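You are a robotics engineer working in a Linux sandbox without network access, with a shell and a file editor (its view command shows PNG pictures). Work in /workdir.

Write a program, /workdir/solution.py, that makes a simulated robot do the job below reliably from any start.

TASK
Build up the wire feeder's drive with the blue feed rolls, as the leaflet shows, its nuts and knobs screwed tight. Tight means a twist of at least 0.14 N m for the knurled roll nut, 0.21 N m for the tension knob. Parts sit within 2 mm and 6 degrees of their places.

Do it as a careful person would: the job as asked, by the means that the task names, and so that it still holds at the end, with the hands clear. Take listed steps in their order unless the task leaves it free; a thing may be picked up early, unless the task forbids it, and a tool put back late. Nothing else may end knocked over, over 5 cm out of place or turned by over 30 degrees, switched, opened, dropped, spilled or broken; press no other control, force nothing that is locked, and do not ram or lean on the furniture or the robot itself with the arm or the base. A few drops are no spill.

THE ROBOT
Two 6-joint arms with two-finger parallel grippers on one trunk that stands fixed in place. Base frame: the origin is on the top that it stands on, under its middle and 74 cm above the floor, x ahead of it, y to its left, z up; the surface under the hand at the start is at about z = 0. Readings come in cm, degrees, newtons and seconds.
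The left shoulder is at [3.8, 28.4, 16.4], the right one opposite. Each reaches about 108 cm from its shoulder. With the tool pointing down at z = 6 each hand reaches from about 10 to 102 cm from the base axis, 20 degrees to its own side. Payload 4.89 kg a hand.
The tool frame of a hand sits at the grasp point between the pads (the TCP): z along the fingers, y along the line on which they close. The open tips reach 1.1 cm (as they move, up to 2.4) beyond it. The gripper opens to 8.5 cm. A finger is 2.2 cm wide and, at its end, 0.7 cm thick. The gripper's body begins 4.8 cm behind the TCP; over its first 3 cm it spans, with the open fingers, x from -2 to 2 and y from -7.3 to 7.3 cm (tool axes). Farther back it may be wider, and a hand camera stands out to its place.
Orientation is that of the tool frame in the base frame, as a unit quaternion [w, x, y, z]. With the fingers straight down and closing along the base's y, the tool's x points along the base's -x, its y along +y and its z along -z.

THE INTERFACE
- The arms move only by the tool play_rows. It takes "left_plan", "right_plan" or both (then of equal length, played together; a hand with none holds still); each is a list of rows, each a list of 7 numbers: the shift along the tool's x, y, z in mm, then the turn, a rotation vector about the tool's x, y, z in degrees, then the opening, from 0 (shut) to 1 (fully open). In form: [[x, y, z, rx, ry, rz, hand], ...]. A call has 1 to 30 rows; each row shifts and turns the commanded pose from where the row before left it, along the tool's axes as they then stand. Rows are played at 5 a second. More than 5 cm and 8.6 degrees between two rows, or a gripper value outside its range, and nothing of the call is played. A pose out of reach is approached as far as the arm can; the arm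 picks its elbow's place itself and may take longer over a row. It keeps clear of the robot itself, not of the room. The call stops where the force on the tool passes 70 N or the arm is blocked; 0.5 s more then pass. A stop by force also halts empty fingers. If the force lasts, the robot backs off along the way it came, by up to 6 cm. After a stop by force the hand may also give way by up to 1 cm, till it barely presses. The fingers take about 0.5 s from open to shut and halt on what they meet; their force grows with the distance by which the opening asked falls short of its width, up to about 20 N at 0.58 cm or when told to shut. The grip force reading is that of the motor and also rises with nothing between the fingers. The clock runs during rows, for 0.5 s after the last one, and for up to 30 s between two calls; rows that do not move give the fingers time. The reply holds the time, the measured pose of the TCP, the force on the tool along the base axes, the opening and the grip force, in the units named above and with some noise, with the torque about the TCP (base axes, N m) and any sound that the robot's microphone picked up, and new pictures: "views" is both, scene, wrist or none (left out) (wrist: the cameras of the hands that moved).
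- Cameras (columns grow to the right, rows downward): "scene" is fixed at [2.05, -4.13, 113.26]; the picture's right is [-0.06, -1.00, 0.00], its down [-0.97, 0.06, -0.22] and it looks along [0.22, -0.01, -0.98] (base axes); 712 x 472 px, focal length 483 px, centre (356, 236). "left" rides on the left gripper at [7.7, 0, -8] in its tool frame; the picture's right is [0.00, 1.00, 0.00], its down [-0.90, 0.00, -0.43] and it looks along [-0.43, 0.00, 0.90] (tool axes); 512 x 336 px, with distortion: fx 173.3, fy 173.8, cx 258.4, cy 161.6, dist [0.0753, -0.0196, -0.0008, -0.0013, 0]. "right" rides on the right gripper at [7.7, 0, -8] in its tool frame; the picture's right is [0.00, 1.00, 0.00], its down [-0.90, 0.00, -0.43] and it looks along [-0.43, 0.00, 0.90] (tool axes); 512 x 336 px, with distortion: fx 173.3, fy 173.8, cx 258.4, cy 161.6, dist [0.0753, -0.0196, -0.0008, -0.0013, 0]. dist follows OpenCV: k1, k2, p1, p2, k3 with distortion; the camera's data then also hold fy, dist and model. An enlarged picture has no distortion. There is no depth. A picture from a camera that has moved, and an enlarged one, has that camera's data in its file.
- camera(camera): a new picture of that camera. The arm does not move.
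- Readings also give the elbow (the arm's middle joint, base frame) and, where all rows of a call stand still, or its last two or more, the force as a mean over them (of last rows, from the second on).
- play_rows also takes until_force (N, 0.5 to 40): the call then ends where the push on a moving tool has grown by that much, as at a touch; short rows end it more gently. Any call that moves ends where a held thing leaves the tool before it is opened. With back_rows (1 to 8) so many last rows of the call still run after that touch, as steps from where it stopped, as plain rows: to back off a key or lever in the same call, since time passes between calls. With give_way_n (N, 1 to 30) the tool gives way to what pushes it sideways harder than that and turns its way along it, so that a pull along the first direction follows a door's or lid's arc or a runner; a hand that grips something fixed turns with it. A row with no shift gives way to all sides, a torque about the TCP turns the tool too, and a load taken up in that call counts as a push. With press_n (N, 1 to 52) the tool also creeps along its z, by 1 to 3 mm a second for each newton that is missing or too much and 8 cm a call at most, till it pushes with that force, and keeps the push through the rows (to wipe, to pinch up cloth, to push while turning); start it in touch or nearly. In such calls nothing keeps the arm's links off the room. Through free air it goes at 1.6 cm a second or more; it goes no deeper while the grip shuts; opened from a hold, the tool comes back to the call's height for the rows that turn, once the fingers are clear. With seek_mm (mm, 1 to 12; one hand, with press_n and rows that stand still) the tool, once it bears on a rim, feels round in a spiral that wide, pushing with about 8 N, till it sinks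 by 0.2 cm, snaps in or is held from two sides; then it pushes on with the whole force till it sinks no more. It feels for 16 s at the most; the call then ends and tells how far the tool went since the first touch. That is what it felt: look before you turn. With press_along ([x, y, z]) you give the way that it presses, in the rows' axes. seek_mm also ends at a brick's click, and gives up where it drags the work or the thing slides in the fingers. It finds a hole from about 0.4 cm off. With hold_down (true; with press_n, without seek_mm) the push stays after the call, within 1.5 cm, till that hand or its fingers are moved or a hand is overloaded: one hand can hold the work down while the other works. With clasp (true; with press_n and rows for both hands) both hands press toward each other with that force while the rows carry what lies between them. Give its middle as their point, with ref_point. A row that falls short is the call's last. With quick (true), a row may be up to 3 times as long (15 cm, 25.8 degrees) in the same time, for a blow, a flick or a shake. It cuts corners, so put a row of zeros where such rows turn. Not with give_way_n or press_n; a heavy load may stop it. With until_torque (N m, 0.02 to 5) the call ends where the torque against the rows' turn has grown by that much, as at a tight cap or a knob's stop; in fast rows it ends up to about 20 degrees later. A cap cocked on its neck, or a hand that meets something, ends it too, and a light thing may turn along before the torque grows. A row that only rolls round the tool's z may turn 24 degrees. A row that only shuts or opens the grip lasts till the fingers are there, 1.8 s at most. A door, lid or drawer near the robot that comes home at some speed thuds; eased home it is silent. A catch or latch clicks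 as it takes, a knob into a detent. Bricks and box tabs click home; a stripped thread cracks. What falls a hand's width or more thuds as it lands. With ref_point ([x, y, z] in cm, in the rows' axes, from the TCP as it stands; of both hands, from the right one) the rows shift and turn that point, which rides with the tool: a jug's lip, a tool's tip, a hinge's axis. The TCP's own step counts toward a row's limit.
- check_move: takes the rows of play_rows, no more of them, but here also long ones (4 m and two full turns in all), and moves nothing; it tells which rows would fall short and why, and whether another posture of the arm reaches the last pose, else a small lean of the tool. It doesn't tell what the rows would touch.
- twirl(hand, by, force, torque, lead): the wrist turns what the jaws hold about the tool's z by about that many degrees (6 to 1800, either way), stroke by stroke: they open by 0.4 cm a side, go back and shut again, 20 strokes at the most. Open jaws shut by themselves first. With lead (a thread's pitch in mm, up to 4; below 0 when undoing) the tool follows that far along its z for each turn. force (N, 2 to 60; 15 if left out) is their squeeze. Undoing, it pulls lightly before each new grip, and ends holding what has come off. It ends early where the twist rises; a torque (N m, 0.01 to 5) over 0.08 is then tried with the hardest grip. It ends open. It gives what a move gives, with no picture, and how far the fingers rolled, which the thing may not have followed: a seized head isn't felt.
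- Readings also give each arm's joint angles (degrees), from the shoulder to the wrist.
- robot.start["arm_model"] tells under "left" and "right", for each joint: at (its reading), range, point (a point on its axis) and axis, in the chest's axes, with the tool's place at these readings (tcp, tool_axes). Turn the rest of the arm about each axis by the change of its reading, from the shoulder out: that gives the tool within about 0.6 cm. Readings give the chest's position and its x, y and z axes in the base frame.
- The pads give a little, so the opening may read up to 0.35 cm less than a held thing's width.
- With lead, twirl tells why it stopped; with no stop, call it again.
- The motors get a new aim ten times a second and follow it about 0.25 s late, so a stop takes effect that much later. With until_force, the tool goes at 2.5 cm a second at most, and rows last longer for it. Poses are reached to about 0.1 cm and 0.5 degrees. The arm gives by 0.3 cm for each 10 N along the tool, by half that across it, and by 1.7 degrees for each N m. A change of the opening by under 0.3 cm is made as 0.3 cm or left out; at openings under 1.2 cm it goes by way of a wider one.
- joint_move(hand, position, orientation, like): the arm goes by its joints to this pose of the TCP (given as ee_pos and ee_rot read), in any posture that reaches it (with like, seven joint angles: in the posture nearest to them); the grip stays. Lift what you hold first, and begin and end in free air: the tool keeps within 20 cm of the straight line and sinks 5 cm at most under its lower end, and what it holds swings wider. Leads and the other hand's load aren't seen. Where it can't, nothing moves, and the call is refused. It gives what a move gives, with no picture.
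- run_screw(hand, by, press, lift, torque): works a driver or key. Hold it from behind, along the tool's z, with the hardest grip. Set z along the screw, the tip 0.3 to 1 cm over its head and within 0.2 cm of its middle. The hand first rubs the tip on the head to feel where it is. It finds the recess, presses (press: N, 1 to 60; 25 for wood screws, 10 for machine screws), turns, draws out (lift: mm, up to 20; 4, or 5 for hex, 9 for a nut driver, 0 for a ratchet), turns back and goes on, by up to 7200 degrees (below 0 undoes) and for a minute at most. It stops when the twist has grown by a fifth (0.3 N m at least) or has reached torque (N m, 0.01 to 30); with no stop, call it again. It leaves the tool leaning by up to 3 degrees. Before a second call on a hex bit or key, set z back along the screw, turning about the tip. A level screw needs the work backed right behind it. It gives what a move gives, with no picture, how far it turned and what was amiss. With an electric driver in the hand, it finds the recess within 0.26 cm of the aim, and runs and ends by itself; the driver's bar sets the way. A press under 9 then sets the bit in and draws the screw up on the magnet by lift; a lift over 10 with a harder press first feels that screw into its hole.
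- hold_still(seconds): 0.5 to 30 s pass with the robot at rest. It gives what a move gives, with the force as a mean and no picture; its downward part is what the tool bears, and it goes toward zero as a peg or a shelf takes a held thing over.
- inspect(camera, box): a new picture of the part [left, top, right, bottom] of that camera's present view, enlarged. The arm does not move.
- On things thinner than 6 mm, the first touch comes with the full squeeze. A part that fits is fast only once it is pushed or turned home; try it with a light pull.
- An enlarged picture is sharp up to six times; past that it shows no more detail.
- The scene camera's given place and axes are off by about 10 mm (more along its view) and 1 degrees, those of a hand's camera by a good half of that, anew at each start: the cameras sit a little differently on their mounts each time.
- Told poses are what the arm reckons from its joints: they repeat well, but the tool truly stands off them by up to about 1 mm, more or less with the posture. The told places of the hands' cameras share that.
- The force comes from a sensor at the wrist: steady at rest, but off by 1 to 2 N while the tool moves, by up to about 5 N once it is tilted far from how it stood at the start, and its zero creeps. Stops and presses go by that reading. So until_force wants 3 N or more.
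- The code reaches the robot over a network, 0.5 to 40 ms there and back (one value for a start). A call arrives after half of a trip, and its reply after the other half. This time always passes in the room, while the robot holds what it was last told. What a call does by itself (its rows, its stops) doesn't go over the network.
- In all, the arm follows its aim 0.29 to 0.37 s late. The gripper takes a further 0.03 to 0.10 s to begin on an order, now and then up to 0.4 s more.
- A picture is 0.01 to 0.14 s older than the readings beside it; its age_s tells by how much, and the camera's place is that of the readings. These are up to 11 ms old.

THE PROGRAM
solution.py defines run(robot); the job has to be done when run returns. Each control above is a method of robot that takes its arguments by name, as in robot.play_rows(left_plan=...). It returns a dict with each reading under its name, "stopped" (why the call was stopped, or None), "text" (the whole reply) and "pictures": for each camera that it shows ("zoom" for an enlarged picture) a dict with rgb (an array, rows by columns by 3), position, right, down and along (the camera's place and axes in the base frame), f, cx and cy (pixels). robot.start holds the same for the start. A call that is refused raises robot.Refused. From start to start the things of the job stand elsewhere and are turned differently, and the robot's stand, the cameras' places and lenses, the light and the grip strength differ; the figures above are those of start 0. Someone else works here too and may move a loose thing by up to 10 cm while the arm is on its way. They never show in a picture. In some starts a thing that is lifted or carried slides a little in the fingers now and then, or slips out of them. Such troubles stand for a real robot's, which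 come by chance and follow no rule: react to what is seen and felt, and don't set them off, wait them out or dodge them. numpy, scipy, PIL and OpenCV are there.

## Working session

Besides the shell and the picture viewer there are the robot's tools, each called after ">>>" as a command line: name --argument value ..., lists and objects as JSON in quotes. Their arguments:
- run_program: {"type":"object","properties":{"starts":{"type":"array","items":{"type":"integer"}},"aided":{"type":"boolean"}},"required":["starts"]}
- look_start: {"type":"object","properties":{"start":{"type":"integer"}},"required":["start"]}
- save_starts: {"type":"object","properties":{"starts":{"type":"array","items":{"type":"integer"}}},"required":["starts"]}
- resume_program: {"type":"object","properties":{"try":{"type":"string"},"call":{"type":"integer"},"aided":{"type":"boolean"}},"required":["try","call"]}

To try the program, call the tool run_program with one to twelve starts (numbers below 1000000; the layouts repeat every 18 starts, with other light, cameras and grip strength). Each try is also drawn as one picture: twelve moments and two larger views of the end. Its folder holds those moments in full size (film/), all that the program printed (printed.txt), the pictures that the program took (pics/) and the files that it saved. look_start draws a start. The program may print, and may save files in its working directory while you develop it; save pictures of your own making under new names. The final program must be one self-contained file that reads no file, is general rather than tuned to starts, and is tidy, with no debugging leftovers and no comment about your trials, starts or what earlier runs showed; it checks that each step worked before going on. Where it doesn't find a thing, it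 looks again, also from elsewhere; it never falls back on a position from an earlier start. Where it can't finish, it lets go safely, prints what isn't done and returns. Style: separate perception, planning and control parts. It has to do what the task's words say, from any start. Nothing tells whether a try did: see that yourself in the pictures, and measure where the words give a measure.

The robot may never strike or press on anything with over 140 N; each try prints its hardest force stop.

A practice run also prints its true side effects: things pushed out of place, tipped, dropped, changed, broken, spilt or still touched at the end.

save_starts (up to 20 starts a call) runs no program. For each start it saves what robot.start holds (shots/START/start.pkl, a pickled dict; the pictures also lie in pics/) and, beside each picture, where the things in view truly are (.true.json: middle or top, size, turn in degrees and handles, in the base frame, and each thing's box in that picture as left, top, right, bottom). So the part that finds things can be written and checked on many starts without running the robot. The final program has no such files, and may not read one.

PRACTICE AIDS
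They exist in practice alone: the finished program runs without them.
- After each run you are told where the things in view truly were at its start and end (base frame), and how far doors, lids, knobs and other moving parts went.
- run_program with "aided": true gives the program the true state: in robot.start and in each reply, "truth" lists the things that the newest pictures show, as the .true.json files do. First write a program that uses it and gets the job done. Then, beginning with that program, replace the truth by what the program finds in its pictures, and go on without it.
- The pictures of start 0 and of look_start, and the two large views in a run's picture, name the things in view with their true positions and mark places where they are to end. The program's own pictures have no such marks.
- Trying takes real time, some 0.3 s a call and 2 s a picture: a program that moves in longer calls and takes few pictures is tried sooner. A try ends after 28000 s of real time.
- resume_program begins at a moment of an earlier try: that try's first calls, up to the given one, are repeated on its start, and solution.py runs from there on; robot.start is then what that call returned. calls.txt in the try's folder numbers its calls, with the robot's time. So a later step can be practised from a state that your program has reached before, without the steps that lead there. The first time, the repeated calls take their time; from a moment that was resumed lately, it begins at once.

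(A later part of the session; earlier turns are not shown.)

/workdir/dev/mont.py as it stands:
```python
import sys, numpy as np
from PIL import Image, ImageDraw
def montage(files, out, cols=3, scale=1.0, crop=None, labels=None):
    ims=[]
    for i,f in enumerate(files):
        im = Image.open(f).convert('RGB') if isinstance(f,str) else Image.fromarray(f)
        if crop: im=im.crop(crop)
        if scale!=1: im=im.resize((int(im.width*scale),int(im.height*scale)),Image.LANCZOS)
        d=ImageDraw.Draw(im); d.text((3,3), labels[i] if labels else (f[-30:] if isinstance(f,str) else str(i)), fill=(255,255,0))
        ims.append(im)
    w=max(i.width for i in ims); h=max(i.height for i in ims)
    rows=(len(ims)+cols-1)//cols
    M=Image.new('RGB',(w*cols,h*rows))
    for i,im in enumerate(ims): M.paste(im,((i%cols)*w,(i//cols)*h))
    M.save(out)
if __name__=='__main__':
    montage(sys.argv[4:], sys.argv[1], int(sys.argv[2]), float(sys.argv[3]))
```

>>> run_program --starts '[0,1,3,4,8,9,13,16,17]' --aided true

```text
start 0: the program ran to its end; ended at 58 s after 28 calls; force stops 0; side effects: none; picture: runs/008_start0/film.png
truly, at the start (base frame, cm): drive pinion middle [44.5, 15.1, 1.2], turned 15.0 degrees; brass wire guide middle [30.9, -32.5, 2.0], turned -113.0 degrees; carrier gear middle [20.3, 5.6, 1.3], turned 46.0 degrees; blue feed roll middle [52.0, 28.6, 0.7], turned 106.0 degrees; pressure arm middle [34.1, 29.8, 1.5], turned 11.0 degrees; carrier gear middle [43.7, -28.6, 1.3], turned 80.0 degrees; blue feed roll middle [29.6, -49.6, 0.7], turned -42.0 degrees; pressure arm middle [45.6, -12.0, 1.5], turned -73.0 degrees; knurled roll nut middle [25.3, 19.9, 0.9], turned -39.0 degrees; tension knob middle [16.1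, 23.3, 1.3], turned 2.0 degrees; knurled roll nut middle [18.8, -4.6, 0.9], turned -111.0 degrees; tension knob middle [15.1, -18.9, 1.3], turned -85.0 degrees; feeder leaflet middle [62.2, -9.2, 13.3], turned -91.0 degrees; red feed roll middle [33.5, 17.5, 0.7], turned -90.0 degrees
truly, at the end (base frame, cm): drive pinion middle [44.5, 15.1, 1.2], turned 15.0 degrees; brass wire guide middle [30.9, -32.5, 2.0], turned -113.0 degrees; carrier gear middle [20.3, 5.6, 1.3], turned 46.0 degrees; blue feed roll middle [52.0, 28.6, 0.7], turned 106.0 degrees; pressure arm middle [34.1, 29.8, 1.5], turned 11.0 degrees; carrier gear middle [43.7, -28.6, 1.3], turned 80.0 degrees; blue feed roll middle [29.6, -49.6, 0.7], turned -42.0 degrees; pressure arm middle [45.6, -12.0, 1.5], turned -73.0 degrees; knurled roll nut middle [25.3, 19.9, 0.9], turned -39.0 degrees; tension knob middle [16.1, 23.3, 1.3], turned 2.0 degrees; knurled roll nut middle [18.8, -4.6, 0.9], turned -111.0 degrees; tension knob middle [15.1, -18.9, 1.3], turned -85.0 degrees; red feed roll middle [33.5, 17.5, 0.7], turned -90.0 degrees; feeder leaflet middle [62.2, -9.2, 13.3], turned -91.0 degrees
 t 9.7 [ 45.95 -32.99  33.98] yaw 0.0 z [ 0.    0.01 -1.  ] F [0.4, 0.8, 0.2] M [-0.14, 0.1, 0.01] gap 8.52 0.1 None
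 t 11.9 [45.97 -1.98 33.88] yaw -0.0 z [ 0.   -0.01 -1.  ] F [0.8, 1.3, -0.7] M [-0.19, 0.1, 0.01] gap 8.52 0.2 None
 t 13.6 [28.08  1.95 34.05] yaw -0.1 z [ 0. -0. -1.] F [0.0, 0.9, -0.2] M [-0.12, 0.01, 0.01] gap 8.52 0.1 None
 t 15.6 [26.88 30.12 34.02] yaw -0.1 z [-0. -0. -1.] F [0.7, -0.3, -0.4] M [0.03, 0.11, 0.01] gap 8.52 0.0 None
 t 20.6 [22.18 17.92 34.05] yaw 170.2 z [-0.01  0.   -1.  ] F [0.1, 0.4, -0.7] M [-0.07, 0.02, 0.0] gap 8.52 0.1 None
 t 40.3 [46.01 32.96 34.03] yaw -0.1 z [-0.  0. -1.] F [-1.1, -0.7, 0.9] M [0.08, -0.14, 0.01] gap 8.52 0.1 None
 t 43.2 [46.03  2.12 34.21] yaw -0.1 z [-0. -0. -1.] F [-1.1, -0.5, 0.1] M [0.07, -0.16, 0.0] gap 8.52 0.0 None
 t 45.7 [28.03 -2.17 33.94] yaw -0.1 z [-0.  0. -1.] F [-1.0, -0.6, -0.3] M [0.09, -0.15, 0.01] gap 8.52 0.0 None
 t 47.7 [ 27.13 -30.    34.02] yaw 0.5 z [ 0.01 -0.   -1.  ] F [-1.8, -1.2, 0.6] M [0.16, -0.23, 0.01] gap 8.52 0.2 None
 t 52.8 [ 22.08 -17.97  33.99] yaw -170.2 z [-0. -0. -1.] F [-1.8, -1.0, -0.1] M [0.13, -0.28, 0.01] gap 8.52 0.1 None

start 1: the program ran to its end; ended at 58 s after 28 calls; force stops 0; side effects: none; picture: runs/008_start1/film.png
truly, at the start (base frame, cm): drive pinion middle [37.0, 44.5, 1.2], turned 77.0 degrees; brass wire guide middle [23.0, -16.6, 2.0], turned 103.0 degrees; blue feed roll middle [41.4, 23.1, 0.7], turned -77.0 degrees; pressure arm middle [43.2, -3.5, 1.5], turned -34.0 degrees; blue feed roll middle [14.1, -25.1, 0.7], turned 76.0 degrees; pressure arm middle [32.7, -25.0, 1.5], turned -96.0 degrees; knurled roll nut middle [20.8, 45.8, 0.9], turned 164.0 degrees; tension knob middle [44.0, 46.3, 1.3], turned 77.0 degrees; knurled roll nut middle [56.8, -12.8, 0.9], turned -73.0 degrees; tension knob middle [50.3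, -30.7, 1.3], turned -103.0 degrees; feeder leaflet middle [61.5, 17.2, 13.3], turned -89.0 degrees; red feed roll middle [33.5, 37.5, 0.7], turned -90.0 degrees; red feed roll middle [33.5, -17.5, 0.7], turned -90.0 degrees
truly, at the end (base frame, cm): drive pinion middle [37.0, 44.5, 1.2], turned 77.0 degrees; brass wire guide middle [23.0, -16.6, 2.0], turned 103.0 degrees; carrier gear middle [19.4, 33.9, 1.3], turned 18.0 degrees; blue feed roll middle [41.4, 23.1, 0.7], turned -77.0 degrees; pressure arm middle [43.2, -3.5, 1.5], turned -34.0 degrees; carrier gear middle [12.2, 13.4, 1.3], turned -163.0 degrees; blue feed roll middle [14.1, -25.1, 0.7], turned 76.0 degrees; pressure arm middle [32.7, -25.0, 1.5], turned -96.0 degrees; knurled roll nut middle [20.8, 45.8, 0.9], turned 164.0 degrees; tension knob middle [44.0, 46.3, 1.3], turned 77.0 degrees; knurled roll nut middle [56.8, -12.8, 0.9], turned -73.0 degrees; tension knob middle [50.3, -30.7, 1.3], turned -103.0 degrees; feeder leaflet middle [61.5, 17.2, 13.3], turned -89.0 degrees
 t 10.0 [ 45.95 -33.03  33.97] yaw -0.0 z [ 0.    0.01 -1.  ] F [-0.7, 0.4, -0.2] M [-0.06, -0.08, 0.0] gap 8.51 0.0 None
 t 12.4 [46.01 -2.   33.87] yaw -0.0 z [ 0.   -0.01 -1.  ] F [0.5, -0.2, 0.0] M [0.03, 0.06, 0.01] gap 8.51 0.0 None
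 t 14.1 [28.06  1.99 34.04] yaw -0.0 z [ 0. -0. -1.] F [0.5, -0.1, -0.4] M [0.03, 0.08, -0.01] gap 8.51 0.1 None
 t 16.3 [26.93 29.96 34.12] yaw -0.0 z [-0.  0. -1.] F [0.6, -0.3, 0.1] M [0.04, 0.08, 0.0] gap 8.51 0.1 None
 t 21.4 [22.07 18.05 33.84] yaw 170.1 z [ 0.    0.01 -1.  ] F [-0.1, -0.3, 0.6] M [0.05, 0.0, -0.01] gap 8.51 0.1 None
 t 41.4 [46.01 32.98 34.04] yaw 0.2 z [ 0.01  0.   -1.  ] F [0.7, 0.4, 0.0] M [-0.06, 0.1, 0.03] gap 8.51 0.1 None
 t 43.6 [45.88  1.98 33.99] yaw -0.2 z [ 0.  0. -1.] F [0.4, 0.5, 0.0] M [-0.09, 0.07, 0.02] gap 8.51 0.1 None
 t 45.3 [28.05 -1.98 34.01] yaw -0.2 z [ 0. -0. -1.] F [0.8, 0.1, 0.1] M [0.0, 0.14, 0.01] gap 8.51 0.0 None
 t 47.5 [ 27.14 -29.99  34.07] yaw 0.3 z [-0. -0. -1.] F [0.6, 0.7, -0.1] M [-0.1, 0.1, 0.01] gap 8.51 0.1 None
 t 52.6 [ 22.08 -18.04  34.08] yaw -170.0 z [-0. -0. -1.] F [0.4, 0.1, -0.2] M [0.0, 0.04, 0.02] gap 8.51 0.1 None

start 3: the program ran to its end; ended at 58 s after 29 calls; force stops 0; side effects: none; picture: runs/008_start3/film.png
truly, at the start (base frame, cm): drive pinion middle [45.2, -12.5, 1.2], turned 127.0 degrees; brass wire guide middle [16.3, -7.4, 2.0], turned 140.0 degrees; carrier gear middle [17.4, 6.9, 1.3], turned -51.0 degrees; blue feed roll middle [18.7, 21.0, 0.7], turned -177.0 degrees; pressure arm middle [55.7, 19.4, 1.5], turned 89.0 degrees; carrier gear middle [19.8, -41.5, 1.3], turned 57.0 degrees; blue feed roll middle [17.7, -21.0, 0.7], turned 54.0 degrees; pressure arm middle [39.5, -27.2, 1.5], turned -106.0 degrees; knurled roll nut middle [32.8, 34.5, 0.9], turned -133.0 degrees; tension knob middle [32.9, 3.8, 1.3], turned 24.0 degrees; knurled roll nut middle [44.5, -35.6, 0.9], turned 128.0 degrees; tension knob middle [42.3, -45.9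, 1.3], turned 173.0 degrees; feeder leaflet middle [60.4, -13.7, 13.3], turned -93.0 degrees; red feed roll middle [33.5, -37.5, 0.7], turned -90.0 degrees; red feed roll middle [33.5, 17.5, 0.7], turned -90.0 degrees
truly, at the end (base frame, cm): drive pinion middle [45.2, -12.5, 1.2], turned 127.0 degrees; brass wire guide middle [16.3, -7.4, 2.0], turned 140.0 degrees; carrier gear middle [17.4, 6.9, 1.3], turned -51.0 degrees; blue feed roll middle [18.7, 21.0, 0.7], turned -177.0 degrees; pressure arm middle [55.7, 19.4, 1.5], turned 89.0 degrees; carrier gear middle [19.8, -41.5, 1.3], turned 57.0 degrees; blue feed roll middle [17.7, -21.0, 0.7], turned 54.0 degrees; pressure arm middle [39.5, -27.2, 1.5], turned -106.0 degrees; knurled roll nut middle [32.8, 34.5, 0.9], turned -133.0 degrees; tension knob middle [32.9, 3.8, 1.3], turned 24.0 degrees; knurled roll nut middle [44.5, -35.6, 0.9], turned 128.0 degrees; tension knob middle [42.3, -45.9, 1.3], turned 173.0 degrees; red feed roll middle [33.5, 17.5, 0.7], turned -90.0 degrees; feeder leaflet middle [60.4, -13.7, 13.3], turned -93.0 degrees
 t 11.0 [ 46.   -32.96  34.  ] yaw 0.0 z [ 0.  0. -1.] F [-0.1, -0.4, -0.1] M [0.08, 0.01, -0.02] gap 8.51 0.0 None
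 t 13.2 [45.87 -2.01 33.88] yaw -0.0 z [ 0.   -0.01 -1.  ] F [0.2, -0.1, -0.3] M [0.04, 0.02, 0.0] gap 8.51 0.0 None
 t 14.9 [28.08  1.93 34.1 ] yaw -0.0 z [ 0.  0. -1.] F [0.5, -0.1, 0.0] M [0.02, 0.07, -0.02] gap 8.51 0.1 None
 t 17.0 [26.99 29.99 34.02] yaw -0.0 z [-0.  0. -1.] F [-0.5, 0.0, 0.0] M [0.02, -0.07, -0.01] gap 8.51 0.2 None
 t 22.1 [22.09 18.   34.01] yaw 170.0 z [ 0.  0. -1.] F [-0.3, -0.5, 0.0] M [0.06, -0.03, -0.02] gap 8.51 0.1 None
 t 41.9 [46.06 33.01 34.01] yaw -0.1 z [ 0.01 -0.   -1.  ] F [-0.3, 0.0, 0.3] M [-0.01, -0.03, 0.0] gap 8.51 0.1 None
 t 44.2 [46.06  2.06 33.9 ] yaw -0.1 z [ 0.  0. -1.] F [-0.4, 0.2, 0.2] M [-0.04, -0.05, 0.01] gap 8.51 0.1 None
 t 45.9 [28.06 -2.09 34.09] yaw 0.3 z [-0. -0. -1.] F [0.4, 0.3, -0.1] M [-0.03, 0.07, 0.01] gap 8.51 0.0 None
 t 48.0 [ 26.89 -30.    33.99] yaw -0.0 z [-0.    0.01 -1.  ] F [-0.1, 0.0, -0.4] M [-0.03, 0.0, 0.01] gap 8.51 0.1 None
 t 53.1 [ 22.07 -18.    33.9 ] yaw -170.2 z [ 0.   -0.01 -1.  ] F [0.2, -0.1, 0.2] M [0.01, 0.0, 0.02] gap 8.51 0.0 None

start 4: the program ran to its end; ended at 58 s after 28 calls; force stops 0; side effects: none; picture: runs/008_start4/film.png
truly, at the start (base frame, cm): drive pinion middle [23.9, 30.4, 1.2], turned -48.0 degrees; brass wire guide middle [45.8, -34.4, 2.0], turned -147.0 degrees; carrier gear middle [35.5, 5.0, 1.3], turned -165.0 degrees; blue feed roll middle [10.2, 18.4, 0.7], turned 96.0 degrees; pressure arm middle [36.4, 24.6, 1.5], turned 164.0 degrees; carrier gear middle [39.9, -27.7, 1.3], turned -9.0 degrees; blue feed roll middle [58.5, -24.6, 0.7], turned 80.0 degrees; pressure arm middle [56.8, -33.6, 1.5], turned 14.0 degrees; knurled roll nut middle [7.9, 7.2, 0.9], turned 114.0 degrees; tension knob middle [34.9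, -13.5, 1.3], turned -110.0 degrees; knurled roll nut middle [35.4, -40.4, 0.9], turned -68.0 degrees; tension knob middle [26.3, -48.2, 1.3], turned -131.0 degrees; feeder leaflet middle [54.0, 2.4, 13.3], turned -96.0 degrees; red feed roll middle [28.5, -37.5, 0.7], turned -90.0 degrees; red feed roll middle [28.5, 17.5, 0.7], turned -90.0 degrees
truly, at the end (base frame, cm): drive pinion middle [23.9, 30.4, 1.2], turned -48.0 degrees; brass wire guide middle [45.8, -34.4, 2.0], turned -147.0 degrees; carrier gear middle [35.5, 5.0, 1.3], turned -165.0 degrees; blue feed roll middle [10.2, 18.4, 0.7], turned 96.0 degrees; pressure arm middle [36.4, 24.6, 1.5], turned 164.0 degrees; carrier gear middle [39.9, -27.7, 1.3], turned -9.0 degrees; blue feed roll middle [58.5, -24.6, 0.7], turned 80.0 degrees; pressure arm middle [56.8, -33.6, 1.5], turned 14.0 degrees; knurled roll nut middle [7.9, 7.2, 0.9], turned 114.0 degrees; tension knob middle [34.9, -13.5, 1.3], turned -110.0 degrees; knurled roll nut middle [35.4, -40.4, 0.9], turned -68.0 degrees; tension knob middle [26.3, -48.2, 1.3], turned -131.0 degrees; feeder leaflet middle [54.0, 2.4, 13.3], turned -96.0 degrees; red feed roll middle [28.5, 17.5, 0.7], turned -90.0 degrees
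 t 9.5 [ 45.99 -33.06  33.98] yaw 0.0 z [ 0.  0. -1.] F [0.2, 0.1, 0.3] M [-0.04, 0.04, 0.0] gap 8.53 0.1 None
 t 11.5 [45.96 -1.97 33.9 ] yaw -0.0 z [ 0.   -0.01 -1.  ] F [0.5, -0.4, 0.0] M [0.06, 0.05, -0.01] gap 8.53 0.1 None
 t 13.1 [28.01  1.92 34.07] yaw -0.1 z [ 0. -0. -1.] F [0.3, -0.2, -0.1] M [0.01, 0.04, 0.01] gap 8.53 0.0 None
 t 15.1 [26.93 30.05 34.06] yaw -0.1 z [-0.  0. -1.] F [0.1, -0.7, 0.2] M [0.08, 0.01, -0.01] gap 8.53 0.0 None
 t 20.1 [22.07 18.01 34.17] yaw 170.2 z [-0.  0. -1.] F [0.4, 0.1, 0.3] M [-0.01, 0.07, 0.0] gap 8.53 0.1 None
 t 40.4 [46.08 33.05 34.  ] yaw 0.3 z [-0. -0. -1.] F [0.3, 0.2, 0.6] M [-0.04, 0.06, 0.02] gap 8.53 0.0 None
 t 43.2 [45.82  2.06 34.1 ] yaw -0.2 z [-0. -0. -1.] F [-0.3, 0.3, 0.2] M [-0.06, -0.01, 0.01] gap 8.53 0.1 None
 t 45.7 [27.92 -2.07 33.87] yaw -0.2 z [ 0.01 -0.   -1.  ] F [-0.2, 0.3, 0.5] M [-0.06, -0.01, 0.02] gap 8.53 0.1 None
 t 47.7 [ 27.05 -29.98  34.06] yaw -0.1 z [-0.  0. -1.] F [-0.2, 0.2, 0.5] M [-0.04, -0.03, 0.0] gap 8.53 0.0 None
 t 52.7 [ 22.04 -18.01  34.  ] yaw -169.7 z [ 0. -0. -1.] F [0.1, -0.5, 0.4] M [0.07, 0.0, 0.01] gap 8.53 0.1 None

start 8: the program ran to its end; ended at 57 s after 28 calls; force stops 0; side effects: none; picture: runs/008_start8/film.png
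truly, at the start (base frame, cm): drive pinion middle [7.8, 29.5, 1.2], turned -142.0 degrees; brass wire guide middle [30.0, 15.7, 2.0], turned 169.0 degrees; carrier gear middle [39.9, 2.7, 1.3], turned 34.0 degrees; blue feed roll middle [17.1, 24.1, 0.7], turned -79.0 degrees; pressure arm middle [38.7, 14.2, 1.5], turned -116.0 degrees; carrier gear middle [31.0, -40.6, 1.3], turned -176.0 degrees; blue feed roll middle [9.4, -4.3, 0.7], turned -57.0 degrees; pressure arm middle [35.8, -20.7, 1.5], turned 115.0 degrees; knurled roll nut middle [33.5, 35.5, 0.9], turned -51.0 degrees; tension knob middle [34.6, 46.8, 1.3], turned -130.0 degrees; knurled roll nut middle [20.4, -16.4, 0.9], turned 148.0 degrees; tension knob middle [20.7, -23.1, 1.3], turned 33.0 degrees; feeder leaflet middle [55.7, 1.5, 13.3], turned -93.0 degrees; red feed roll middle [28.5, 27.5, 0.7], turned -90.0 degrees
truly, at the end (base frame, cm): drive pinion middle [7.8, 29.5, 1.2], turned -142.0 degrees; brass wire guide middle [30.0, 15.7, 2.0], turned 169.0 degrees; carrier gear middle [39.9, 2.7, 1.3], turned 34.0 degrees; blue feed roll middle [17.1, 24.1, 0.7], turned -79.0 degrees; pressure arm middle [38.7, 14.2, 1.5], turned -116.0 degrees; carrier gear middle [31.0, -40.6, 1.3], turned -176.0 degrees; blue feed roll middle [9.4, -4.3, 0.7], turned -57.0 degrees; pressure arm middle [35.8, -20.7, 1.5], turned 115.0 degrees; knurled roll nut middle [33.5, 35.5, 0.9], turned -51.0 degrees; tension knob middle [34.6, 46.8, 1.3], turned -130.0 degrees; knurled roll nut middle [20.4, -16.4, 0.9], turned 148.0 degrees; tension knob middle [20.7, -23.1, 1.3], turned 33.0 degrees; feeder leaflet middle [55.7, 1.5, 13.3], turned -93.0 degrees; red feed roll middle [28.5, 27.5, 0.7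], turned -90.0 degrees
 t 9.8 [ 46.02 -33.01  34.07] yaw -0.0 z [ 0.    0.01 -1.  ] F [0.0, -0.5, 0.6] M [0.06, 0.01, 0.01] gap 8.53 0.1 None
 t 12.0 [46.06 -1.97 33.75] yaw -0.0 z [ 0. -0. -1.] F [-0.3, 0.0, 0.0] M [-0.01, -0.04, 0.01] gap 8.53 0.0 None
 t 13.7 [27.95  1.94 34.04] yaw -0.0 z [ 0. -0. -1.] F [0.3, 0.2, -0.2] M [-0.02, 0.06, 0.0] gap 8.53 0.0 None
 t 15.7 [26.92 29.98 33.99] yaw -0.0 z [ 0. -0. -1.] F [0.1, 0.0, -0.6] M [-0.01, 0.0, 0.01] gap 8.53 0.1 None
 t 20.8 [22.04 17.99 33.98] yaw 170.4 z [-0.01  0.01 -1.  ] F [0.4, -0.3, -0.5] M [0.05, 0.07, 0.0] gap 8.53 0.1 None
 t 40.9 [46.06 32.95 33.98] yaw -0.0 z [ 0. -0. -1.] F [0.1, 0.4, 0.4] M [-0.07, 0.03, 0.01] gap 8.53 0.0 None
 t 43.1 [45.98  2.02 33.95] yaw 0.1 z [-0.01  0.01 -1.  ] F [0.1, 0.0, -0.3] M [-0.01, 0.02, 0.01] gap 8.53 0.2 None
 t 44.7 [27.97 -1.94 33.92] yaw 0.1 z [ 0.   -0.01 -1.  ] F [0.4, 0.3, 0.4] M [-0.03, 0.07, 0.0] gap 8.53 0.0 None
 t 46.8 [ 27.   -30.02  33.93] yaw 0.1 z [ 0.  0. -1.] F [-0.3, 0.3, -0.4] M [-0.06, -0.04, 0.02] gap 8.53 0.2 None
 t 51.8 [ 22.06 -17.98  33.91] yaw -170.2 z [-0.01  0.   -1.  ] F [-0.3, 0.2, -0.1] M [-0.03, -0.06, 0.01] gap 8.53 0.0 None

start 9: the program ran to its end; ended at 55 s after 28 calls; force stops 0; side effects: none; picture: runs/008_start9/film.png
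truly, at the start (base frame, cm): drive pinion middle [22.9, 33.5, 1.2], turned -175.0 degrees; brass wire guide middle [22.1, -35.8, 2.0], turned -10.0 degrees; carrier gear middle [8.0, 26.0, 1.3], turned 156.0 degrees; blue feed roll middle [13.7, 0.2, 0.7], turned 69.0 degrees; pressure arm middle [28.9, 18.8, 1.5], turned -115.0 degrees; carrier gear middle [38.7, 14.7, 1.3], turned 32.0 degrees; blue feed roll middle [18.8, -29.8, 0.7], turned -98.0 degrees; pressure arm middle [-2.1, -11.2, 1.5], turned -124.0 degrees; knurled roll nut middle [17.3, 22.7, 0.9], turned 38.0 degrees; tension knob middle [38.6, 0.2, 1.3], turned -90.0 degrees; knurled roll nut middle [39.5, -27.8, 0.9], turned 30.0 degrees; tension knob middle [55.6, -24.3, 1.3], turned -41.0 degrees; feeder leaflet middle [56.0, 11.7, 13.3], turned -92.0 degrees; red feed roll middle [28.5, -27.5, 0.7], turned -90.0 degrees; red feed roll middle [28.5, 27.5, 0.7], turned -90.0 degrees
truly, at the end (base frame, cm): drive pinion middle [22.9, 33.5, 1.2], turned -175.0 degrees; brass wire guide middle [22.1, -35.8, 2.0], turned -10.0 degrees; carrier gear middle [8.0, 26.0, 1.3], turned 156.0 degrees; blue feed roll middle [13.7, 0.2, 0.7], turned 69.0 degrees; pressure arm middle [28.9, 18.8, 1.5], turned -115.0 degrees; carrier gear middle [38.7, 14.7, 1.3], turned 32.0 degrees; blue feed roll middle [18.8, -29.8, 0.7], turned -98.0 degrees; pressure arm middle [-2.1, -11.2, 1.5], turned -124.0 degrees; knurled roll nut middle [17.3, 22.7, 0.9], turned 38.0 degrees; tension knob middle [38.6, 0.2, 1.3], turned -90.0 degrees; knurled roll nut middle [39.5, -27.8, 0.9], turned 30.0 degrees; tension knob middle [55.6, -24.3, 1.3], turned -41.0 degrees; feeder leaflet middle [56.0, 11.7, 13.3],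 turned -92.0 degrees; red feed roll middle [28.5, 27.5, 0.7], turned -90.0 degrees
 t 9.1 [ 46.   -33.06  33.93] yaw 0.0 z [ 0.  0. -1.] F [0.6, 0.8, 0.0] M [-0.13, 0.1, 0.01] gap 8.51 0.0 None
 t 11.2 [45.98 -1.94 34.01] yaw -0.0 z [ 0.   -0.01 -1.  ] F [0.1, 0.1, -0.2] M [0.0, 0.01, 0.0] gap 8.51 0.1 None
 t 12.8 [28.    1.95 34.09] yaw -0.0 z [ 0.  0. -1.] F [-0.1, 0.1, -0.3] M [-0.02, 0.0, 0.01] gap 8.51 0.1 None
 t 14.8 [27.01 30.04 34.07] yaw -0.0 z [-0.01  0.   -1.  ] F [0.3, -0.1, -0.1] M [0.01, 0.02, -0.01] gap 8.51 0.1 None
 t 19.9 [22.02 18.   34.04] yaw 170.1 z [ 0.  0. -1.] F [0.0, 0.6, -0.7] M [-0.11, 0.01, 0.01] gap 8.51 0.0 None
 t 39.4 [46.07 32.96 33.98] yaw -0.2 z [-0.   -0.01 -1.  ] F [0.0, 0.8, 0.0] M [-0.1, 0.01, 0.0] gap 8.51 0.1 None
 t 41.5 [45.99  2.06 33.87] yaw -0.1 z [ 0.01  0.01 -1.  ] F [0.2, 0.2, 0.2] M [-0.04, 0.02, -0.01] gap 8.51 0.0 None
 t 43.1 [28.04 -2.06 34.16] yaw 0.5 z [ 0.   -0.01 -1.  ] F [0.0, 0.2, -0.2] M [-0.01, 0.03, 0.0] gap 8.51 0.1 None
 t 45.1 [ 26.85 -30.02  33.93] yaw -0.3 z [ 0.    0.01 -1.  ] F [0.2, 0.4, -0.4] M [-0.07, 0.04, -0.02] gap 8.51 0.0 None
 t 50.1 [ 22.03 -18.02  33.89] yaw -170.0 z [-0.01 -0.01 -1.  ] F [0.0, -0.2, 0.0] M [0.02, -0.02, 0.0] gap 8.51 0.0 None

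start 13: the program ran to its end; ended at 57 s after 28 calls; force stops 0; side effects: none; picture: runs/008_start13/film.png
truly, at the start (base frame, cm): drive pinion middle [37.6, 28.6, 1.2], turned 66.0 degrees; brass wire guide middle [10.3, -17.6, 2.0], turned -43.0 degrees; carrier gear middle [19.0, -9.2, 1.3], turned 174.0 degrees; blue feed roll middle [37.4, 19.1, 0.7], turned -100.0 degrees; pressure arm middle [50.2, 20.4, 1.5], turned 13.0 degrees; carrier gear middle [40.9, -47.8, 1.3], turned 117.0 degrees; blue feed roll middle [20.9, -19.2, 0.7], turned 52.0 degrees; pressure arm middle [18.4, -31.7, 1.5], turned -108.0 degrees; knurled roll nut middle [38.0, 5.7, 0.9], turned -144.0 degrees; tension knob middle [13.7, 11.1, 1.3], turned -34.0 degrees; knurled roll nut middle [26.1, -35.3, 0.9], turned -153.0 degrees; feeder leaflet middle [56.7, -13.6, 13.3], turned -93.0 degrees
truly, at the end (base frame, cm): drive pinion middle [37.6, 28.6, 1.2], turned 66.0 degrees; brass wire guide middle [10.3, -17.6, 2.0], turned -43.0 degrees; carrier gear middle [19.0, -9.2, 1.3], turned 174.0 degrees; blue feed roll middle [37.4, 19.1, 0.7], turned -100.0 degrees; pressure arm middle [50.2, 20.4, 1.5], turned 13.0 degrees; carrier gear middle [40.9, -47.8, 1.3], turned 117.0 degrees; blue feed roll middle [20.9, -19.2, 0.7], turned 52.0 degrees; pressure arm middle [18.4, -31.7, 1.5], turned -108.0 degrees; knurled roll nut middle [38.0, 5.7, 0.9], turned -144.0 degrees; tension knob middle [13.7, 11.1, 1.3], turned -34.0 degrees; knurled roll nut middle [26.1, -35.3, 0.9], turned -153.0 degrees; tension knob middle [16.3, -49.5, 1.3], turned 110.0 degrees; red feed roll middle [33.5, 12.5, 0.7], turned -90.0 degrees; feeder leaflet middle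 [56.7, -13.6, 13.3], turned -93.0 degrees
 t 9.8 [ 46.02 -32.98  34.08] yaw 0.0 z [ 0.  0. -1.] F [-0.2, 0.2, 0.2] M [-0.04, -0.01, -0.02] gap 8.51 0.0 None
 t 12.0 [46.   -1.95 33.86] yaw -0.0 z [ 0. -0. -1.] F [0.4, -0.2, 0.1] M [0.04, 0.05, -0.01] gap 8.51 0.0 None
 t 13.7 [27.97  1.97 34.03] yaw -0.0 z [ 0. -0. -1.] F [0.7, 0.1, -0.1] M [-0.01, 0.1, 0.0] gap 8.51 0.1 None
 t 15.8 [27.   29.98 34.09] yaw 0.0 z [-0.01 -0.   -1.  ] F [0.3, -0.2, -0.4] M [0.04, 0.04, 0.0] gap 8.51 0.1 None
 t 21.0 [22.05 17.98 33.94] yaw 170.1 z [ 0.    0.01 -1.  ] F [0.3, 0.2, -0.1] M [0.0, 0.05, -0.01] gap 8.51 0.1 None
 t 41.1 [46.   33.   34.06] yaw -0.2 z [-0.  0. -1.] F [-0.1, 0.1, 1.2] M [-0.04, -0.01, 0.03] gap 8.51 0.0 None
 t 43.3 [46.03  1.93 33.99] yaw -0.1 z [-0.  0. -1.] F [0.3, -0.1, 0.6] M [-0.01, 0.05, 0.03] gap 8.51 0.0 None
 t 45.0 [28.09 -1.99 34.01] yaw 0.5 z [ 0.01 -0.01 -1.  ] F [-0.4, 0.3, -0.1] M [-0.05, -0.07, 0.03] gap 8.51 0.0 None
 t 47.1 [ 26.78 -29.98  33.96] yaw -0.5 z [ 0.    0.01 -1.  ] F [0.0, -0.2, 0.4] M [0.01, 0.02, 0.02] gap 8.51 0.1 None
 t 52.3 [ 22.08 -18.03  33.89] yaw -169.9 z [-0.01 -0.   -1.  ] F [-0.1, 0.0, -0.2] M [0.0, 0.0, 0.01] gap 8.51 0.0 None

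start 16: the program ran to its end; ended at 58 s after 28 calls; force stops 0; side effects: none; picture: runs/008_start16/film.png
truly, at the start (base frame, cm): drive pinion middle [35.4, 23.3, 1.2], turned 101.0 degrees; brass wire guide middle [55.7, -28.8, 2.0], turned -97.0 degrees; carrier gear middle [13.0, 9.4, 1.3], turned 50.0 degrees; blue feed roll middle [25.8, 44.8, 0.7], turned 179.0 degrees; pressure arm middle [53.3, 27.0, 1.5], turned -51.0 degrees; carrier gear middle [27.0, -46.2, 1.3], turned -167.0 degrees; blue feed roll middle [11.1, -15.7, 0.7], turned -108.0 degrees; pressure arm middle [16.0, -24.6, 1.5], turned 134.0 degrees; knurled roll nut middle [24.8, 36.7, 0.9], turned 46.0 degrees; tension knob middle [16.7, 28.8, 1.3], turned -12.0 degrees; knurled roll nut middle [19.5, -38.1, 0.9], turned 85.0 degrees; tension knob middle [33.3, -37.7, 1.3], turned -78.0 degrees; feeder leaflet middle [54.4, -1.2, 13.3], turned -82.0 degrees; red feed roll middle [28.5, 27.5, 0.7], turned -90.0 degrees
truly, at the end (base frame, cm): drive pinion middle [35.4, 23.3, 1.2], turned 101.0 degrees; brass wire guide middle [55.7, -28.8, 2.0], turned -97.0 degrees; carrier gear middle [13.0, 9.4, 1.3], turned 50.0 degrees; blue feed roll middle [25.8, 44.8, 0.7], turned 179.0 degrees; pressure arm middle [53.3, 27.0, 1.5], turned -51.0 degrees; carrier gear middle [27.0, -46.2, 1.3], turned -167.0 degrees; blue feed roll middle [11.1, -15.7, 0.7], turned -108.0 degrees; pressure arm middle [16.0, -24.6, 1.5], turned 134.0 degrees; knurled roll nut middle [24.8, 36.7, 0.9], turned 46.0 degrees; tension knob middle [16.7, 28.8, 1.3], turned -12.0 degrees; knurled roll nut middle [19.5, -38.1, 0.9], turned 85.0 degrees; tension knob middle [33.3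, -37.7, 1.3], turned -78.0 degrees; feeder leaflet middle [54.4, -1.2, 13.3], turned -82.0 degrees
 t 10.2 [ 45.96 -32.96  34.02] yaw -0.0 z [-0.  0. -1.] F [-0.6, 0.2, 0.1] M [-0.05, -0.08, 0.02] gap 8.53 0.0 None
 t 12.3 [46.06 -2.08 33.83] yaw -0.1 z [ 0.   -0.01 -1.  ] F [0.3, -0.4, -0.2] M [0.06, 0.03, 0.0] gap 8.53 0.1 None
 t 14.1 [28.05  1.98 34.05] yaw -0.1 z [ 0.    0.01 -1.  ] F [-0.1, -0.3, -0.1] M [0.05, 0.0, 0.01] gap 8.53 0.0 None
 t 16.2 [26.84 29.96 33.87] yaw 0.3 z [ 0. -0. -1.] F [-0.2, -0.1, -0.2] M [0.02, -0.03, 0.01] gap 8.53 0.1 None
 t 21.3 [22.05 18.01 34.11] yaw 169.7 z [-0.01  0.   -1.  ] F [0.0, 0.1, -0.2] M [-0.02, 0.0, 0.0] gap 8.53 0.0 None
 t 41.3 [46.05 33.07 33.97] yaw -0.0 z [-0.  0. -1.] F [0.9, -0.9, 0.2] M [0.12, 0.14, 0.0] gap 8.53 0.0 None
 t 43.4 [45.89  1.94 34.1 ] yaw -0.0 z [ 0.  0. -1.] F [0.8, 0.2, -0.1] M [-0.05, 0.11, 0.0] gap 8.53 0.2 None
 t 45.2 [28.04 -1.96 33.98] yaw -0.0 z [ 0. -0. -1.] F [0.0, -0.4, -0.2] M [0.04, 0.02, -0.02] gap 8.53 0.0 None
 t 47.3 [ 26.88 -30.04  34.14] yaw -0.0 z [ 0.  0. -1.] F [-0.2, -0.6, -0.2] M [0.07, -0.02, 0.0] gap 8.53 0.0 None
 t 52.5 [ 22.06 -17.96  33.88] yaw -170.1 z [-0.01  0.   -1.  ] F [1.1, -0.5, 0.3] M [0.06, 0.16, -0.01] gap 8.53 0.1 None

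start 17: the program ran to its end; ended at 57 s after 28 calls; force stops 0; side effects: none; picture: runs/008_start17/film.png
truly, at the start (base frame, cm): drive pinion middle [27.1, 16.4, 1.2], turned 12.0 degrees; brass wire guide middle [36.9, -30.7, 2.0], turned 49.0 degrees; blue feed roll middle [41.4, -4.8, 0.7], turned -143.0 degrees; pressure arm middle [42.4, 21.2, 1.5], turned 62.0 degrees; blue feed roll middle [41.7, -24.6, 0.7], turned -60.0 degrees; pressure arm middle [16.1, -18.9, 1.5], turned -51.0 degrees; knurled roll nut middle [56.0, 13.8, 0.9], turned 136.0 degrees; tension knob middle [35.0, 26.5, 1.3], turned -115.0 degrees; tension knob middle [45.0, -39.1, 1.3], turned 113.0 degrees; feeder leaflet middle [59.0, -12.9, 13.3], turned -83.0 degrees; red feed roll middle [33.5, 17.5, 0.7], turned -90.0 degrees; red feed roll middle [33.5, -37.5, 0.7], turned -90.0 degrees
truly, at the end (base frame, cm): drive pinion middle [27.1, 16.4, 1.2], turned 12.0 degrees; brass wire guide middle [36.9, -30.7, 2.0], turned 49.0 degrees; blue feed roll middle [41.4, -4.8, 0.7], turned -143.0 degrees; pressure arm middle [42.4, 21.2, 1.5], turned 62.0 degrees; carrier gear middle [6.0, -28.1, 1.3], turned -53.0 degrees; blue feed roll middle [41.7, -24.6, 0.7], turned -60.0 degrees; pressure arm middle [16.1, -18.9, 1.5], turned -51.0 degrees; knurled roll nut middle [56.0, 13.8, 0.9], turned 136.0 degrees; tension knob middle [35.0, 26.5, 1.3], turned -115.0 degrees; knurled roll nut middle [13.3, -30.9, 0.9], turned -28.0 degrees; tension knob middle [45.0, -39.1, 1.3], turned 113.0 degrees; red feed roll middle [33.5, 17.5, 0.7], turned -90.0 degrees; feeder leaflet middle [59.0, -12.9, 13.3], turned -83.0 degrees
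 t 10.1 [ 46.   -33.09  33.98] yaw 0.0 z [ 0.  0. -1.] F [0.8, -0.6, -0.3] M [0.09, 0.11, 0.0] gap 8.51 0.2 None
 t 12.2 [45.99 -1.97 33.9 ] yaw -0.0 z [ 0.   -0.01 -1.  ] F [0.7, -0.6, 0.0] M [0.08, 0.1, 0.02] gap 8.51 0.1 None
 t 13.8 [27.98  1.94 34.11] yaw -0.0 z [ 0.  0. -1.] F [0.4, -0.4, -0.3] M [0.06, 0.05, 0.01] gap 8.51 0.1 None
 t 16.1 [26.98 30.05 33.98] yaw -0.0 z [-0.  0. -1.] F [0.7, -0.6, -0.4] M [0.08, 0.09, 0.01] gap 8.51 0.1 None
 t 21.1 [22.09 18.05 34.06] yaw 170.1 z [-0. -0. -1.] F [0.5, 0.6, -0.4] M [-0.08, 0.07, 0.01] gap 8.51 0.0 None
 t 41.1 [46.05 32.99 34.05] yaw 0.1 z [-0.  0. -1.] F [0.4, 0.2, -0.3] M [-0.02, 0.04, 0.01] gap 8.51 0.0 None
 t 43.3 [45.89  1.96 34.03] yaw 0.2 z [ 0. -0. -1.] F [0.4, 0.0, 0.0] M [0.0, 0.04, 0.01] gap 8.51 0.0 None
 t 45.0 [27.98 -1.83 33.97] yaw -0.2 z [ 0.01 -0.   -1.  ] F [0.6, -0.4, -0.4] M [0.06, 0.08, 0.0] gap 8.51 0.1 None
 t 47.2 [ 27.   -30.01  33.96] yaw -0.2 z [-0. -0. -1.] F [0.6, 0.5, -0.1] M [-0.08, 0.08, 0.0] gap 8.51 0.1 None
 t 52.3 [ 22.05 -18.01  34.11] yaw -170.1 z [-0.  0. -1.] F [-0.1, -0.1, 0.3] M [0.02, -0.04, 0.0] gap 8.51 0.0 None
```

```bash
cd /workdir; ls runs; cat runs/008*/printed.txt | cut -c1-80; python3 dev/mont.py out/a.png 4 0.95 runs/008*/pics/*zoom.png
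```

```text
002_start0
003_start0
004_start0
005_start0
006_start0
007_start0
008_start0
008_start1
008_start13
008_start16
008_start17
008_start3
008_start4
008_start8
008_start9
 t 9.7 [ 45.95 -32.99  33.98] yaw 0.0 z [ 0.    0.01 -1.  ] F [0.4, 0.8, 0.2] M 
 t 11.9 [45.97 -1.98 33.88] yaw -0.0 z [ 0.   -0.01 -1.  ] F [0.8, 1.3, -0.7] M 
 t 13.6 [28.08  1.95 34.05] yaw -0.1 z [ 0. -0. -1.] F [0.0, 0.9, -0.2] M [-0.12
 t 15.6 [26.88 30.12 34.02] yaw -0.1 z [-0. -0. -1.] F [0.7, -0.3, -0.4] M [0.03
 t 20.6 [22.18 17.92 34.05] yaw 170.2 z [-0.01  0.   -1.  ] F [0.1, 0.4, -0.7] M
 t 40.3 [46.01 32.96 34.03] yaw -0.1 z [-0.  0. -1.] F [-1.1, -0.7, 0.9] M [0.08
 t 43.2 [46.03  2.12 34.21] yaw -0.1 z [-0. -0. -1.] F [-1.1, -0.5, 0.1] M [0.07
 t 45.7 [28.03 -2.17 33.94] yaw -0.1 z [-0.  0. -1.] F [-1.0, -0.6, -0.3] M [0.0
 t 47.7 [ 27.13 -30.    34.02] yaw 0.5 z [ 0.01 -0.   -1.  ] F [-1.8, -1.2, 0.6]
 t 52.8 [ 22.08 -17.97  33.99] yaw -170.2 z [-0. -0. -1.] F [-1.8, -1.0, -0.1] M
 t 10.0 [ 45.95 -33.03  33.97] yaw -0.0 z [ 0.    0.01 -1.  ] F [-0.7, 0.4, -0.2
 t 12.4 [46.01 -2.   33.87] yaw -0.0 z [ 0.   -0.01 -1.  ] F [0.5, -0.2, 0.0] M 
 t 14.1 [28.06  1.99 34.04] yaw -0.0 z [ 0. -0. -1.] F [0.5, -0.1, -0.4] M [0.03
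 t 16.3 [26.93 29.96 34.12] yaw -0.0 z [-0.  0. -1.] F [0.6, -0.3, 0.1] M [0.04,
 t 21.4 [22.07 18.05 33.84] yaw 170.1 z [ 0.    0.01 -1.  ] F [-0.1, -0.3, 0.6] 
 t 41.4 [46.01 32.98 34.04] yaw 0.2 z [ 0.01  0.   -1.  ] F [0.7, 0.4, 0.0] M [-
 t 43.6 [45.88  1.98 33.99] yaw -0.2 z [ 0.  0. -1.] F [0.4, 0.5, 0.0] M [-0.09,
 t 45.3 [28.05 -1.98 34.01] yaw -0.2 z [ 0. -0. -1.] F [0.8, 0.1, 0.1] M [0.0, 0
 t 47.5 [ 27.14 -29.99  34.07] yaw 0.3 z [-0. -0. -1.] F [0.6, 0.7, -0.1] M [-0.
 t 52.6 [ 22.08 -18.04  34.08] yaw -170.0 z [-0. -0. -1.] F [0.4, 0.1, -0.2] M [
 t 9.8 [ 46.02 -32.98  34.08] yaw 0.0 z [ 0.  0. -1.] F [-0.2, 0.2, 0.2] M [-0.0
 t 12.0 [46.   -1.95 33.86] yaw -0.0 z [ 0. -0. -1.] F [0.4, -0.2, 0.1] M [0.04,
 t 13.7 [27.97  1.97 34.03] yaw -0.0 z [ 0. -0. -1.] F [0.7, 0.1, -0.1] M [-0.01
 t 15.8 [27.   29.98 34.09] yaw 0.0 z [-0.01 -0.   -1.  ] F [0.3, -0.2, -0.4] M 
 t 21.0 [22.05 17.98 33.94] yaw 170.1 z [ 0.    0.01 -1.  ] F [0.3, 0.2, -0.1] M
 t 41.1 [46.   33.   34.06] yaw -0.2 z [-0.  0. -1.] F [-0.1, 0.1, 1.2] M [-0.04
 t 43.3 [46.03  1.93 33.99] yaw -0.1 z [-0.  0. -1.] F [0.3, -0.1, 0.6] M [-0.01
 t 45.0 [28.09 -1.99 34.01] yaw 0.5 z [ 0.01 -0.01 -1.  ] F [-0.4, 0.3, -0.1] M 
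 t 47.1 [ 26.78 -29.98  33.96] yaw -0.5 z [ 0.    0.01 -1.  ] F [0.0, -0.2, 0.4]
 t 52.3 [ 22.08 -18.03  33.89] yaw -169.9 z [-0.01 -0.   -1.  ] F [-0.1, 0.0, -0
 t 10.2 [ 45.96 -32.96  34.02] yaw -0.0 z [-0.  0. -1.] F [-0.6, 0.2, 0.1] M [-0
 t 12.3 [46.06 -2.08 33.83] yaw -0.1 z [ 0.   -0.01 -1.  ] F [0.3, -0.4, -0.2] M
 t 14.1 [28.05  1.98 34.05] yaw -0.1 z [ 0.    0.01 -1.  ] F [-0.1, -0.3, -0.1] 
 t 16.2 [26.84 29.96 33.87] yaw 0.3 z [ 0. -0. -1.] F [-0.2, -0.1, -0.2] M [0.02
 t 21.3 [22.05 18.01 34.11] yaw 169.7 z [-0.01  0.   -1.  ] F [0.0, 0.1, -0.2] M
 t 41.3 [46.05 33.07 33.97] yaw -0.0 z [-0.  0. -1.] F [0.9, -0.9, 0.2] M [0.12,
 t 43.4 [45.89  1.94 34.1 ] yaw -0.0 z [ 0.  0. -1.] F [0.8, 0.2, -0.1] M [-0.05
 t 45.2 [28.04 -1.96 33.98] yaw -0.0 z [ 0. -0. -1.] F [0.0, -0.4, -0.2] M [0.04
 t 47.3 [ 26.88 -30.04  34.14] yaw -0.0 z [ 0.  0. -1.] F [-0.2, -0.6, -0.2] M [
 t 52.5 [ 22.06 -17.96  33.88] yaw -170.1 z [-0.01  0.   -1.  ] F [1.1, -0.5, 0.
 t 10.1 [ 46.   -33.09  33.98] yaw 0.0 z [ 0.  0. -1.] F [0.8, -0.6, -0.3] M [0.
 t 12.2 [45.99 -1.97 33.9 ] yaw -0.0 z [ 0.   -0.01 -1.  ] F [0.7, -0.6, 0.0] M 
 t 13.8 [27.98  1.94 34.11] yaw -0.0 z [ 0.  0. -1.] F [0.4, -0.4, -0.3] M [0.06
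 t 16.1 [26.98 30.05 33.98] yaw -0.0 z [-0.  0. -1.] F [0.7, -0.6, -0.4] M [0.08
 t 21.1 [22.09 18.05 34.06] yaw 170.1 z [-0. -0. -1.] F [0.5, 0.6, -0.4] M [-0.0
 t 41.1 [46.05 32.99 34.05] yaw 0.1 z [-0.  0. -1.] F [0.4, 0.2, -0.3] M [-0.02,
 t 43.3 [45.89  1.96 34.03] yaw 0.2 z [ 0. -0. -1.] F [0.4, 0.0, 0.0] M [0.0, 0.
 t 45.0 [27.98 -1.83 33.97] yaw -0.2 z [ 0.01 -0.   -1.  ] F [0.6, -0.4, -0.4] M
 t 47.2 [ 27.   -30.01  33.96] yaw -0.2 z [-0. -0. -1.] F [0.6, 0.5, -0.1] M [-0
 t 52.3 [ 22.05 -18.01  34.11] yaw -170.1 z [-0.  0. -1.] F [-0.1, -0.1, 0.3] M 
 t 11.0 [ 46.   -32.96  34.  ] yaw 0.0 z [ 0.  0. -1.] F [-0.1, -0.4, -0.1] M [0
 t 13.2 [45.87 -2.01 33.88] yaw -0.0 z [ 0.   -0.01 -1.  ] F [0.2, -0.1, -0.3] M
 t 14.9 [28.08  1.93 34.1 ] yaw -0.0 z [ 0.  0. -1.] F [0.5, -0.1, 0.0] M [0.02,
 t 17.0 [26.99 29.99 34.02] yaw -0.0 z [-0.  0. -1.] F [-0.5, 0.0, 0.0] M [0.02,
 t 22.1 [22.09 18.   34.01] yaw 170.0 z [ 0.  0. -1.] F [-0.3, -0.5, 0.0] M [0.0
 t 41.9 [46.06 33.01 34.01] yaw -0.1 z [ 0.01 -0.   -1.  ] F [-0.3, 0.0, 0.3] M 
 t 44.2 [46.06  2.06 33.9 ] yaw -0.1 z [ 0.  0. -1.] F [-0.4, 0.2, 0.2] M [-0.04
 t 45.9 [28.06 -2.09 34.09] yaw 0.3 z [-0. -0. -1.] F [0.4, 0.3, -0.1] M [-0.03,
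 t 48.0 [ 26.89 -30.    33.99] yaw -0.0 z [-0.    0.01 -1.  ] F [-0.1, 0.0, -0.4
 t 53.1 [ 22.07 -18.    33.9 ] yaw -170.2 z [ 0.   -0.01 -1.  ] F [0.2, -0.1, 0.
 t 9.5 [ 45.99 -33.06  33.98] yaw 0.0 z [ 0.  0. -1.] F [0.2, 0.1, 0.3] M [-0.04
 t 11.5 [45.96 -1.97 33.9 ] yaw -0.0 z [ 0.   -0.01 -1.  ] F [0.5, -0.4, 0.0] M 
 t 13.1 [28.01  1.92 34.07] yaw -0.1 z [ 0. -0. -1.] F [0.3, -0.2, -0.1] M [0.01
 t 15.1 [26.93 30.05 34.06] yaw -0.1 z [-0.  0. -1.] F [0.1, -0.7, 0.2] M [0.08,
 t 20.1 [22.07 18.01 34.17] yaw 170.2 z [-0.  0. -1.] F [0.4, 0.1, 0.3] M [-0.01
 t 40.4 [46.08 33.05 34.  ] yaw 0.3 z [-0. -0. -1.] F [0.3, 0.2, 0.6] M [-0.04, 
 t 43.2 [45.82  2.06 34.1 ] yaw -0.2 z [-0. -0. -1.] F [-0.3, 0.3, 0.2] M [-0.06
 t 45.7 [27.92 -2.07 33.87] yaw -0.2 z [ 0.01 -0.   -1.  ] F [-0.2, 0.3, 0.5] M 
 t 47.7 [ 27.05 -29.98  34.06] yaw -0.1 z [-0.  0. -1.] F [-0.2, 0.2, 0.5] M [-0
 t 52.7 [ 22.04 -18.01  34.  ] yaw -169.7 z [ 0. -0. -1.] F [0.1, -0.5, 0.4] M [
 t 9.8 [ 46.02 -33.01  34.07] yaw -0.0 z [ 0.    0.01 -1.  ] F [0.0, -0.5, 0.6] 
 t 12.0 [46.06 -1.97 33.75] yaw -0.0 z [ 0. -0. -1.] F [-0.3, 0.0, 0.0] M [-0.01
 t 13.7 [27.95  1.94 34.04] yaw -0.0 z [ 0. -0. -1.] F [0.3, 0.2, -0.2] M [-0.02
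 t 15.7 [26.92 29.98 33.99] yaw -0.0 z [ 0. -0. -1.] F [0.1, 0.0, -0.6] M [-0.01
 t 20.8 [22.04 17.99 33.98] yaw 170.4 z [-0.01  0.01 -1.  ] F [0.4, -0.3, -0.5] 
 t 40.9 [46.06 32.95 33.98] yaw -0.0 z [ 0. -0. -1.] F [0.1, 0.4, 0.4] M [-0.07,
 t 43.1 [45.98  2.02 33.95] yaw 0.1 z [-0.01  0.01 -1.  ] F [0.1, 0.0, -0.3] M [
 t 44.7 [27.97 -1.94 33.92] yaw 0.1 z [ 0.   -0.01 -1.  ] F [0.4, 0.3, 0.4] M [-
 t 46.8 [ 27.   -30.02  33.93] yaw 0.1 z [ 0.  0. -1.] F [-0.3, 0.3, -0.4] M [-0
 t 51.8 [ 22.06 -17.98  33.91] yaw -170.2 z [-0.01  0.   -1.  ] F [-0.3, 0.2, -0
 t 9.1 [ 46.   -33.06  33.93] yaw 0.0 z [ 0.  0. -1.] F [0.6, 0.8, 0.0] M [-0.13
 t 11.2 [45.98 -1.94 34.01] yaw -0.0 z [ 0.   -0.01 -1.  ] F [0.1, 0.1, -0.2] M 
 t 12.8 [28.    1.95 34.09] yaw -0.0 z [ 0.  0. -1.] F [-0.1, 0.1, -0.3] M [-0.0
 t 14.8 [27.01 30.04 34.07] yaw -0.0 z [-0.01  0.   -1.  ] F [0.3, -0.1, -0.1] M
 t 19.9 [22.02 18.   34.04] yaw 170.1 z [ 0.  0. -1.] F [0.0, 0.6, -0.7] M [-0.1
 t 39.4 [46.07 32.96 33.98] yaw -0.2 z [-0.   -0.01 -1.  ] F [0.0, 0.8, 0.0] M [
 t 41.5 [45.99  2.06 33.87] yaw -0.1 z [ 0.01  0.01 -1.  ] F [0.2, 0.2, 0.2] M [
 t 43.1 [28.04 -2.06 34.16] yaw 0.5 z [ 0.   -0.01 -1.  ] F [0.0, 0.2, -0.2] M [
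 t 45.1 [ 26.85 -30.02  33.93] yaw -0.3 z [ 0.    0.01 -1.  ] F [0.2, 0.4, -0.4]
 t 50.1 [ 22.03 -18.02  33.89] yaw -170.0 z [-0.01 -0.01 -1.  ] F [0.0, -0.2, 0.
```

View /workdir/out/a.png

```text
read_image /workdir/out/a.png failed: ret.returncode=1, ret.stderr=b'convert: the picture is 1944x7268 pixels; each side may be at most 4096\n'
```

```bash
cd /workdir
python3 dev/mont.py out/a.png 4 0.95 runs/008_start13/pics/*zoom.png runs/008_start4/pics/*zoom.png
```

```text
(no output)
```

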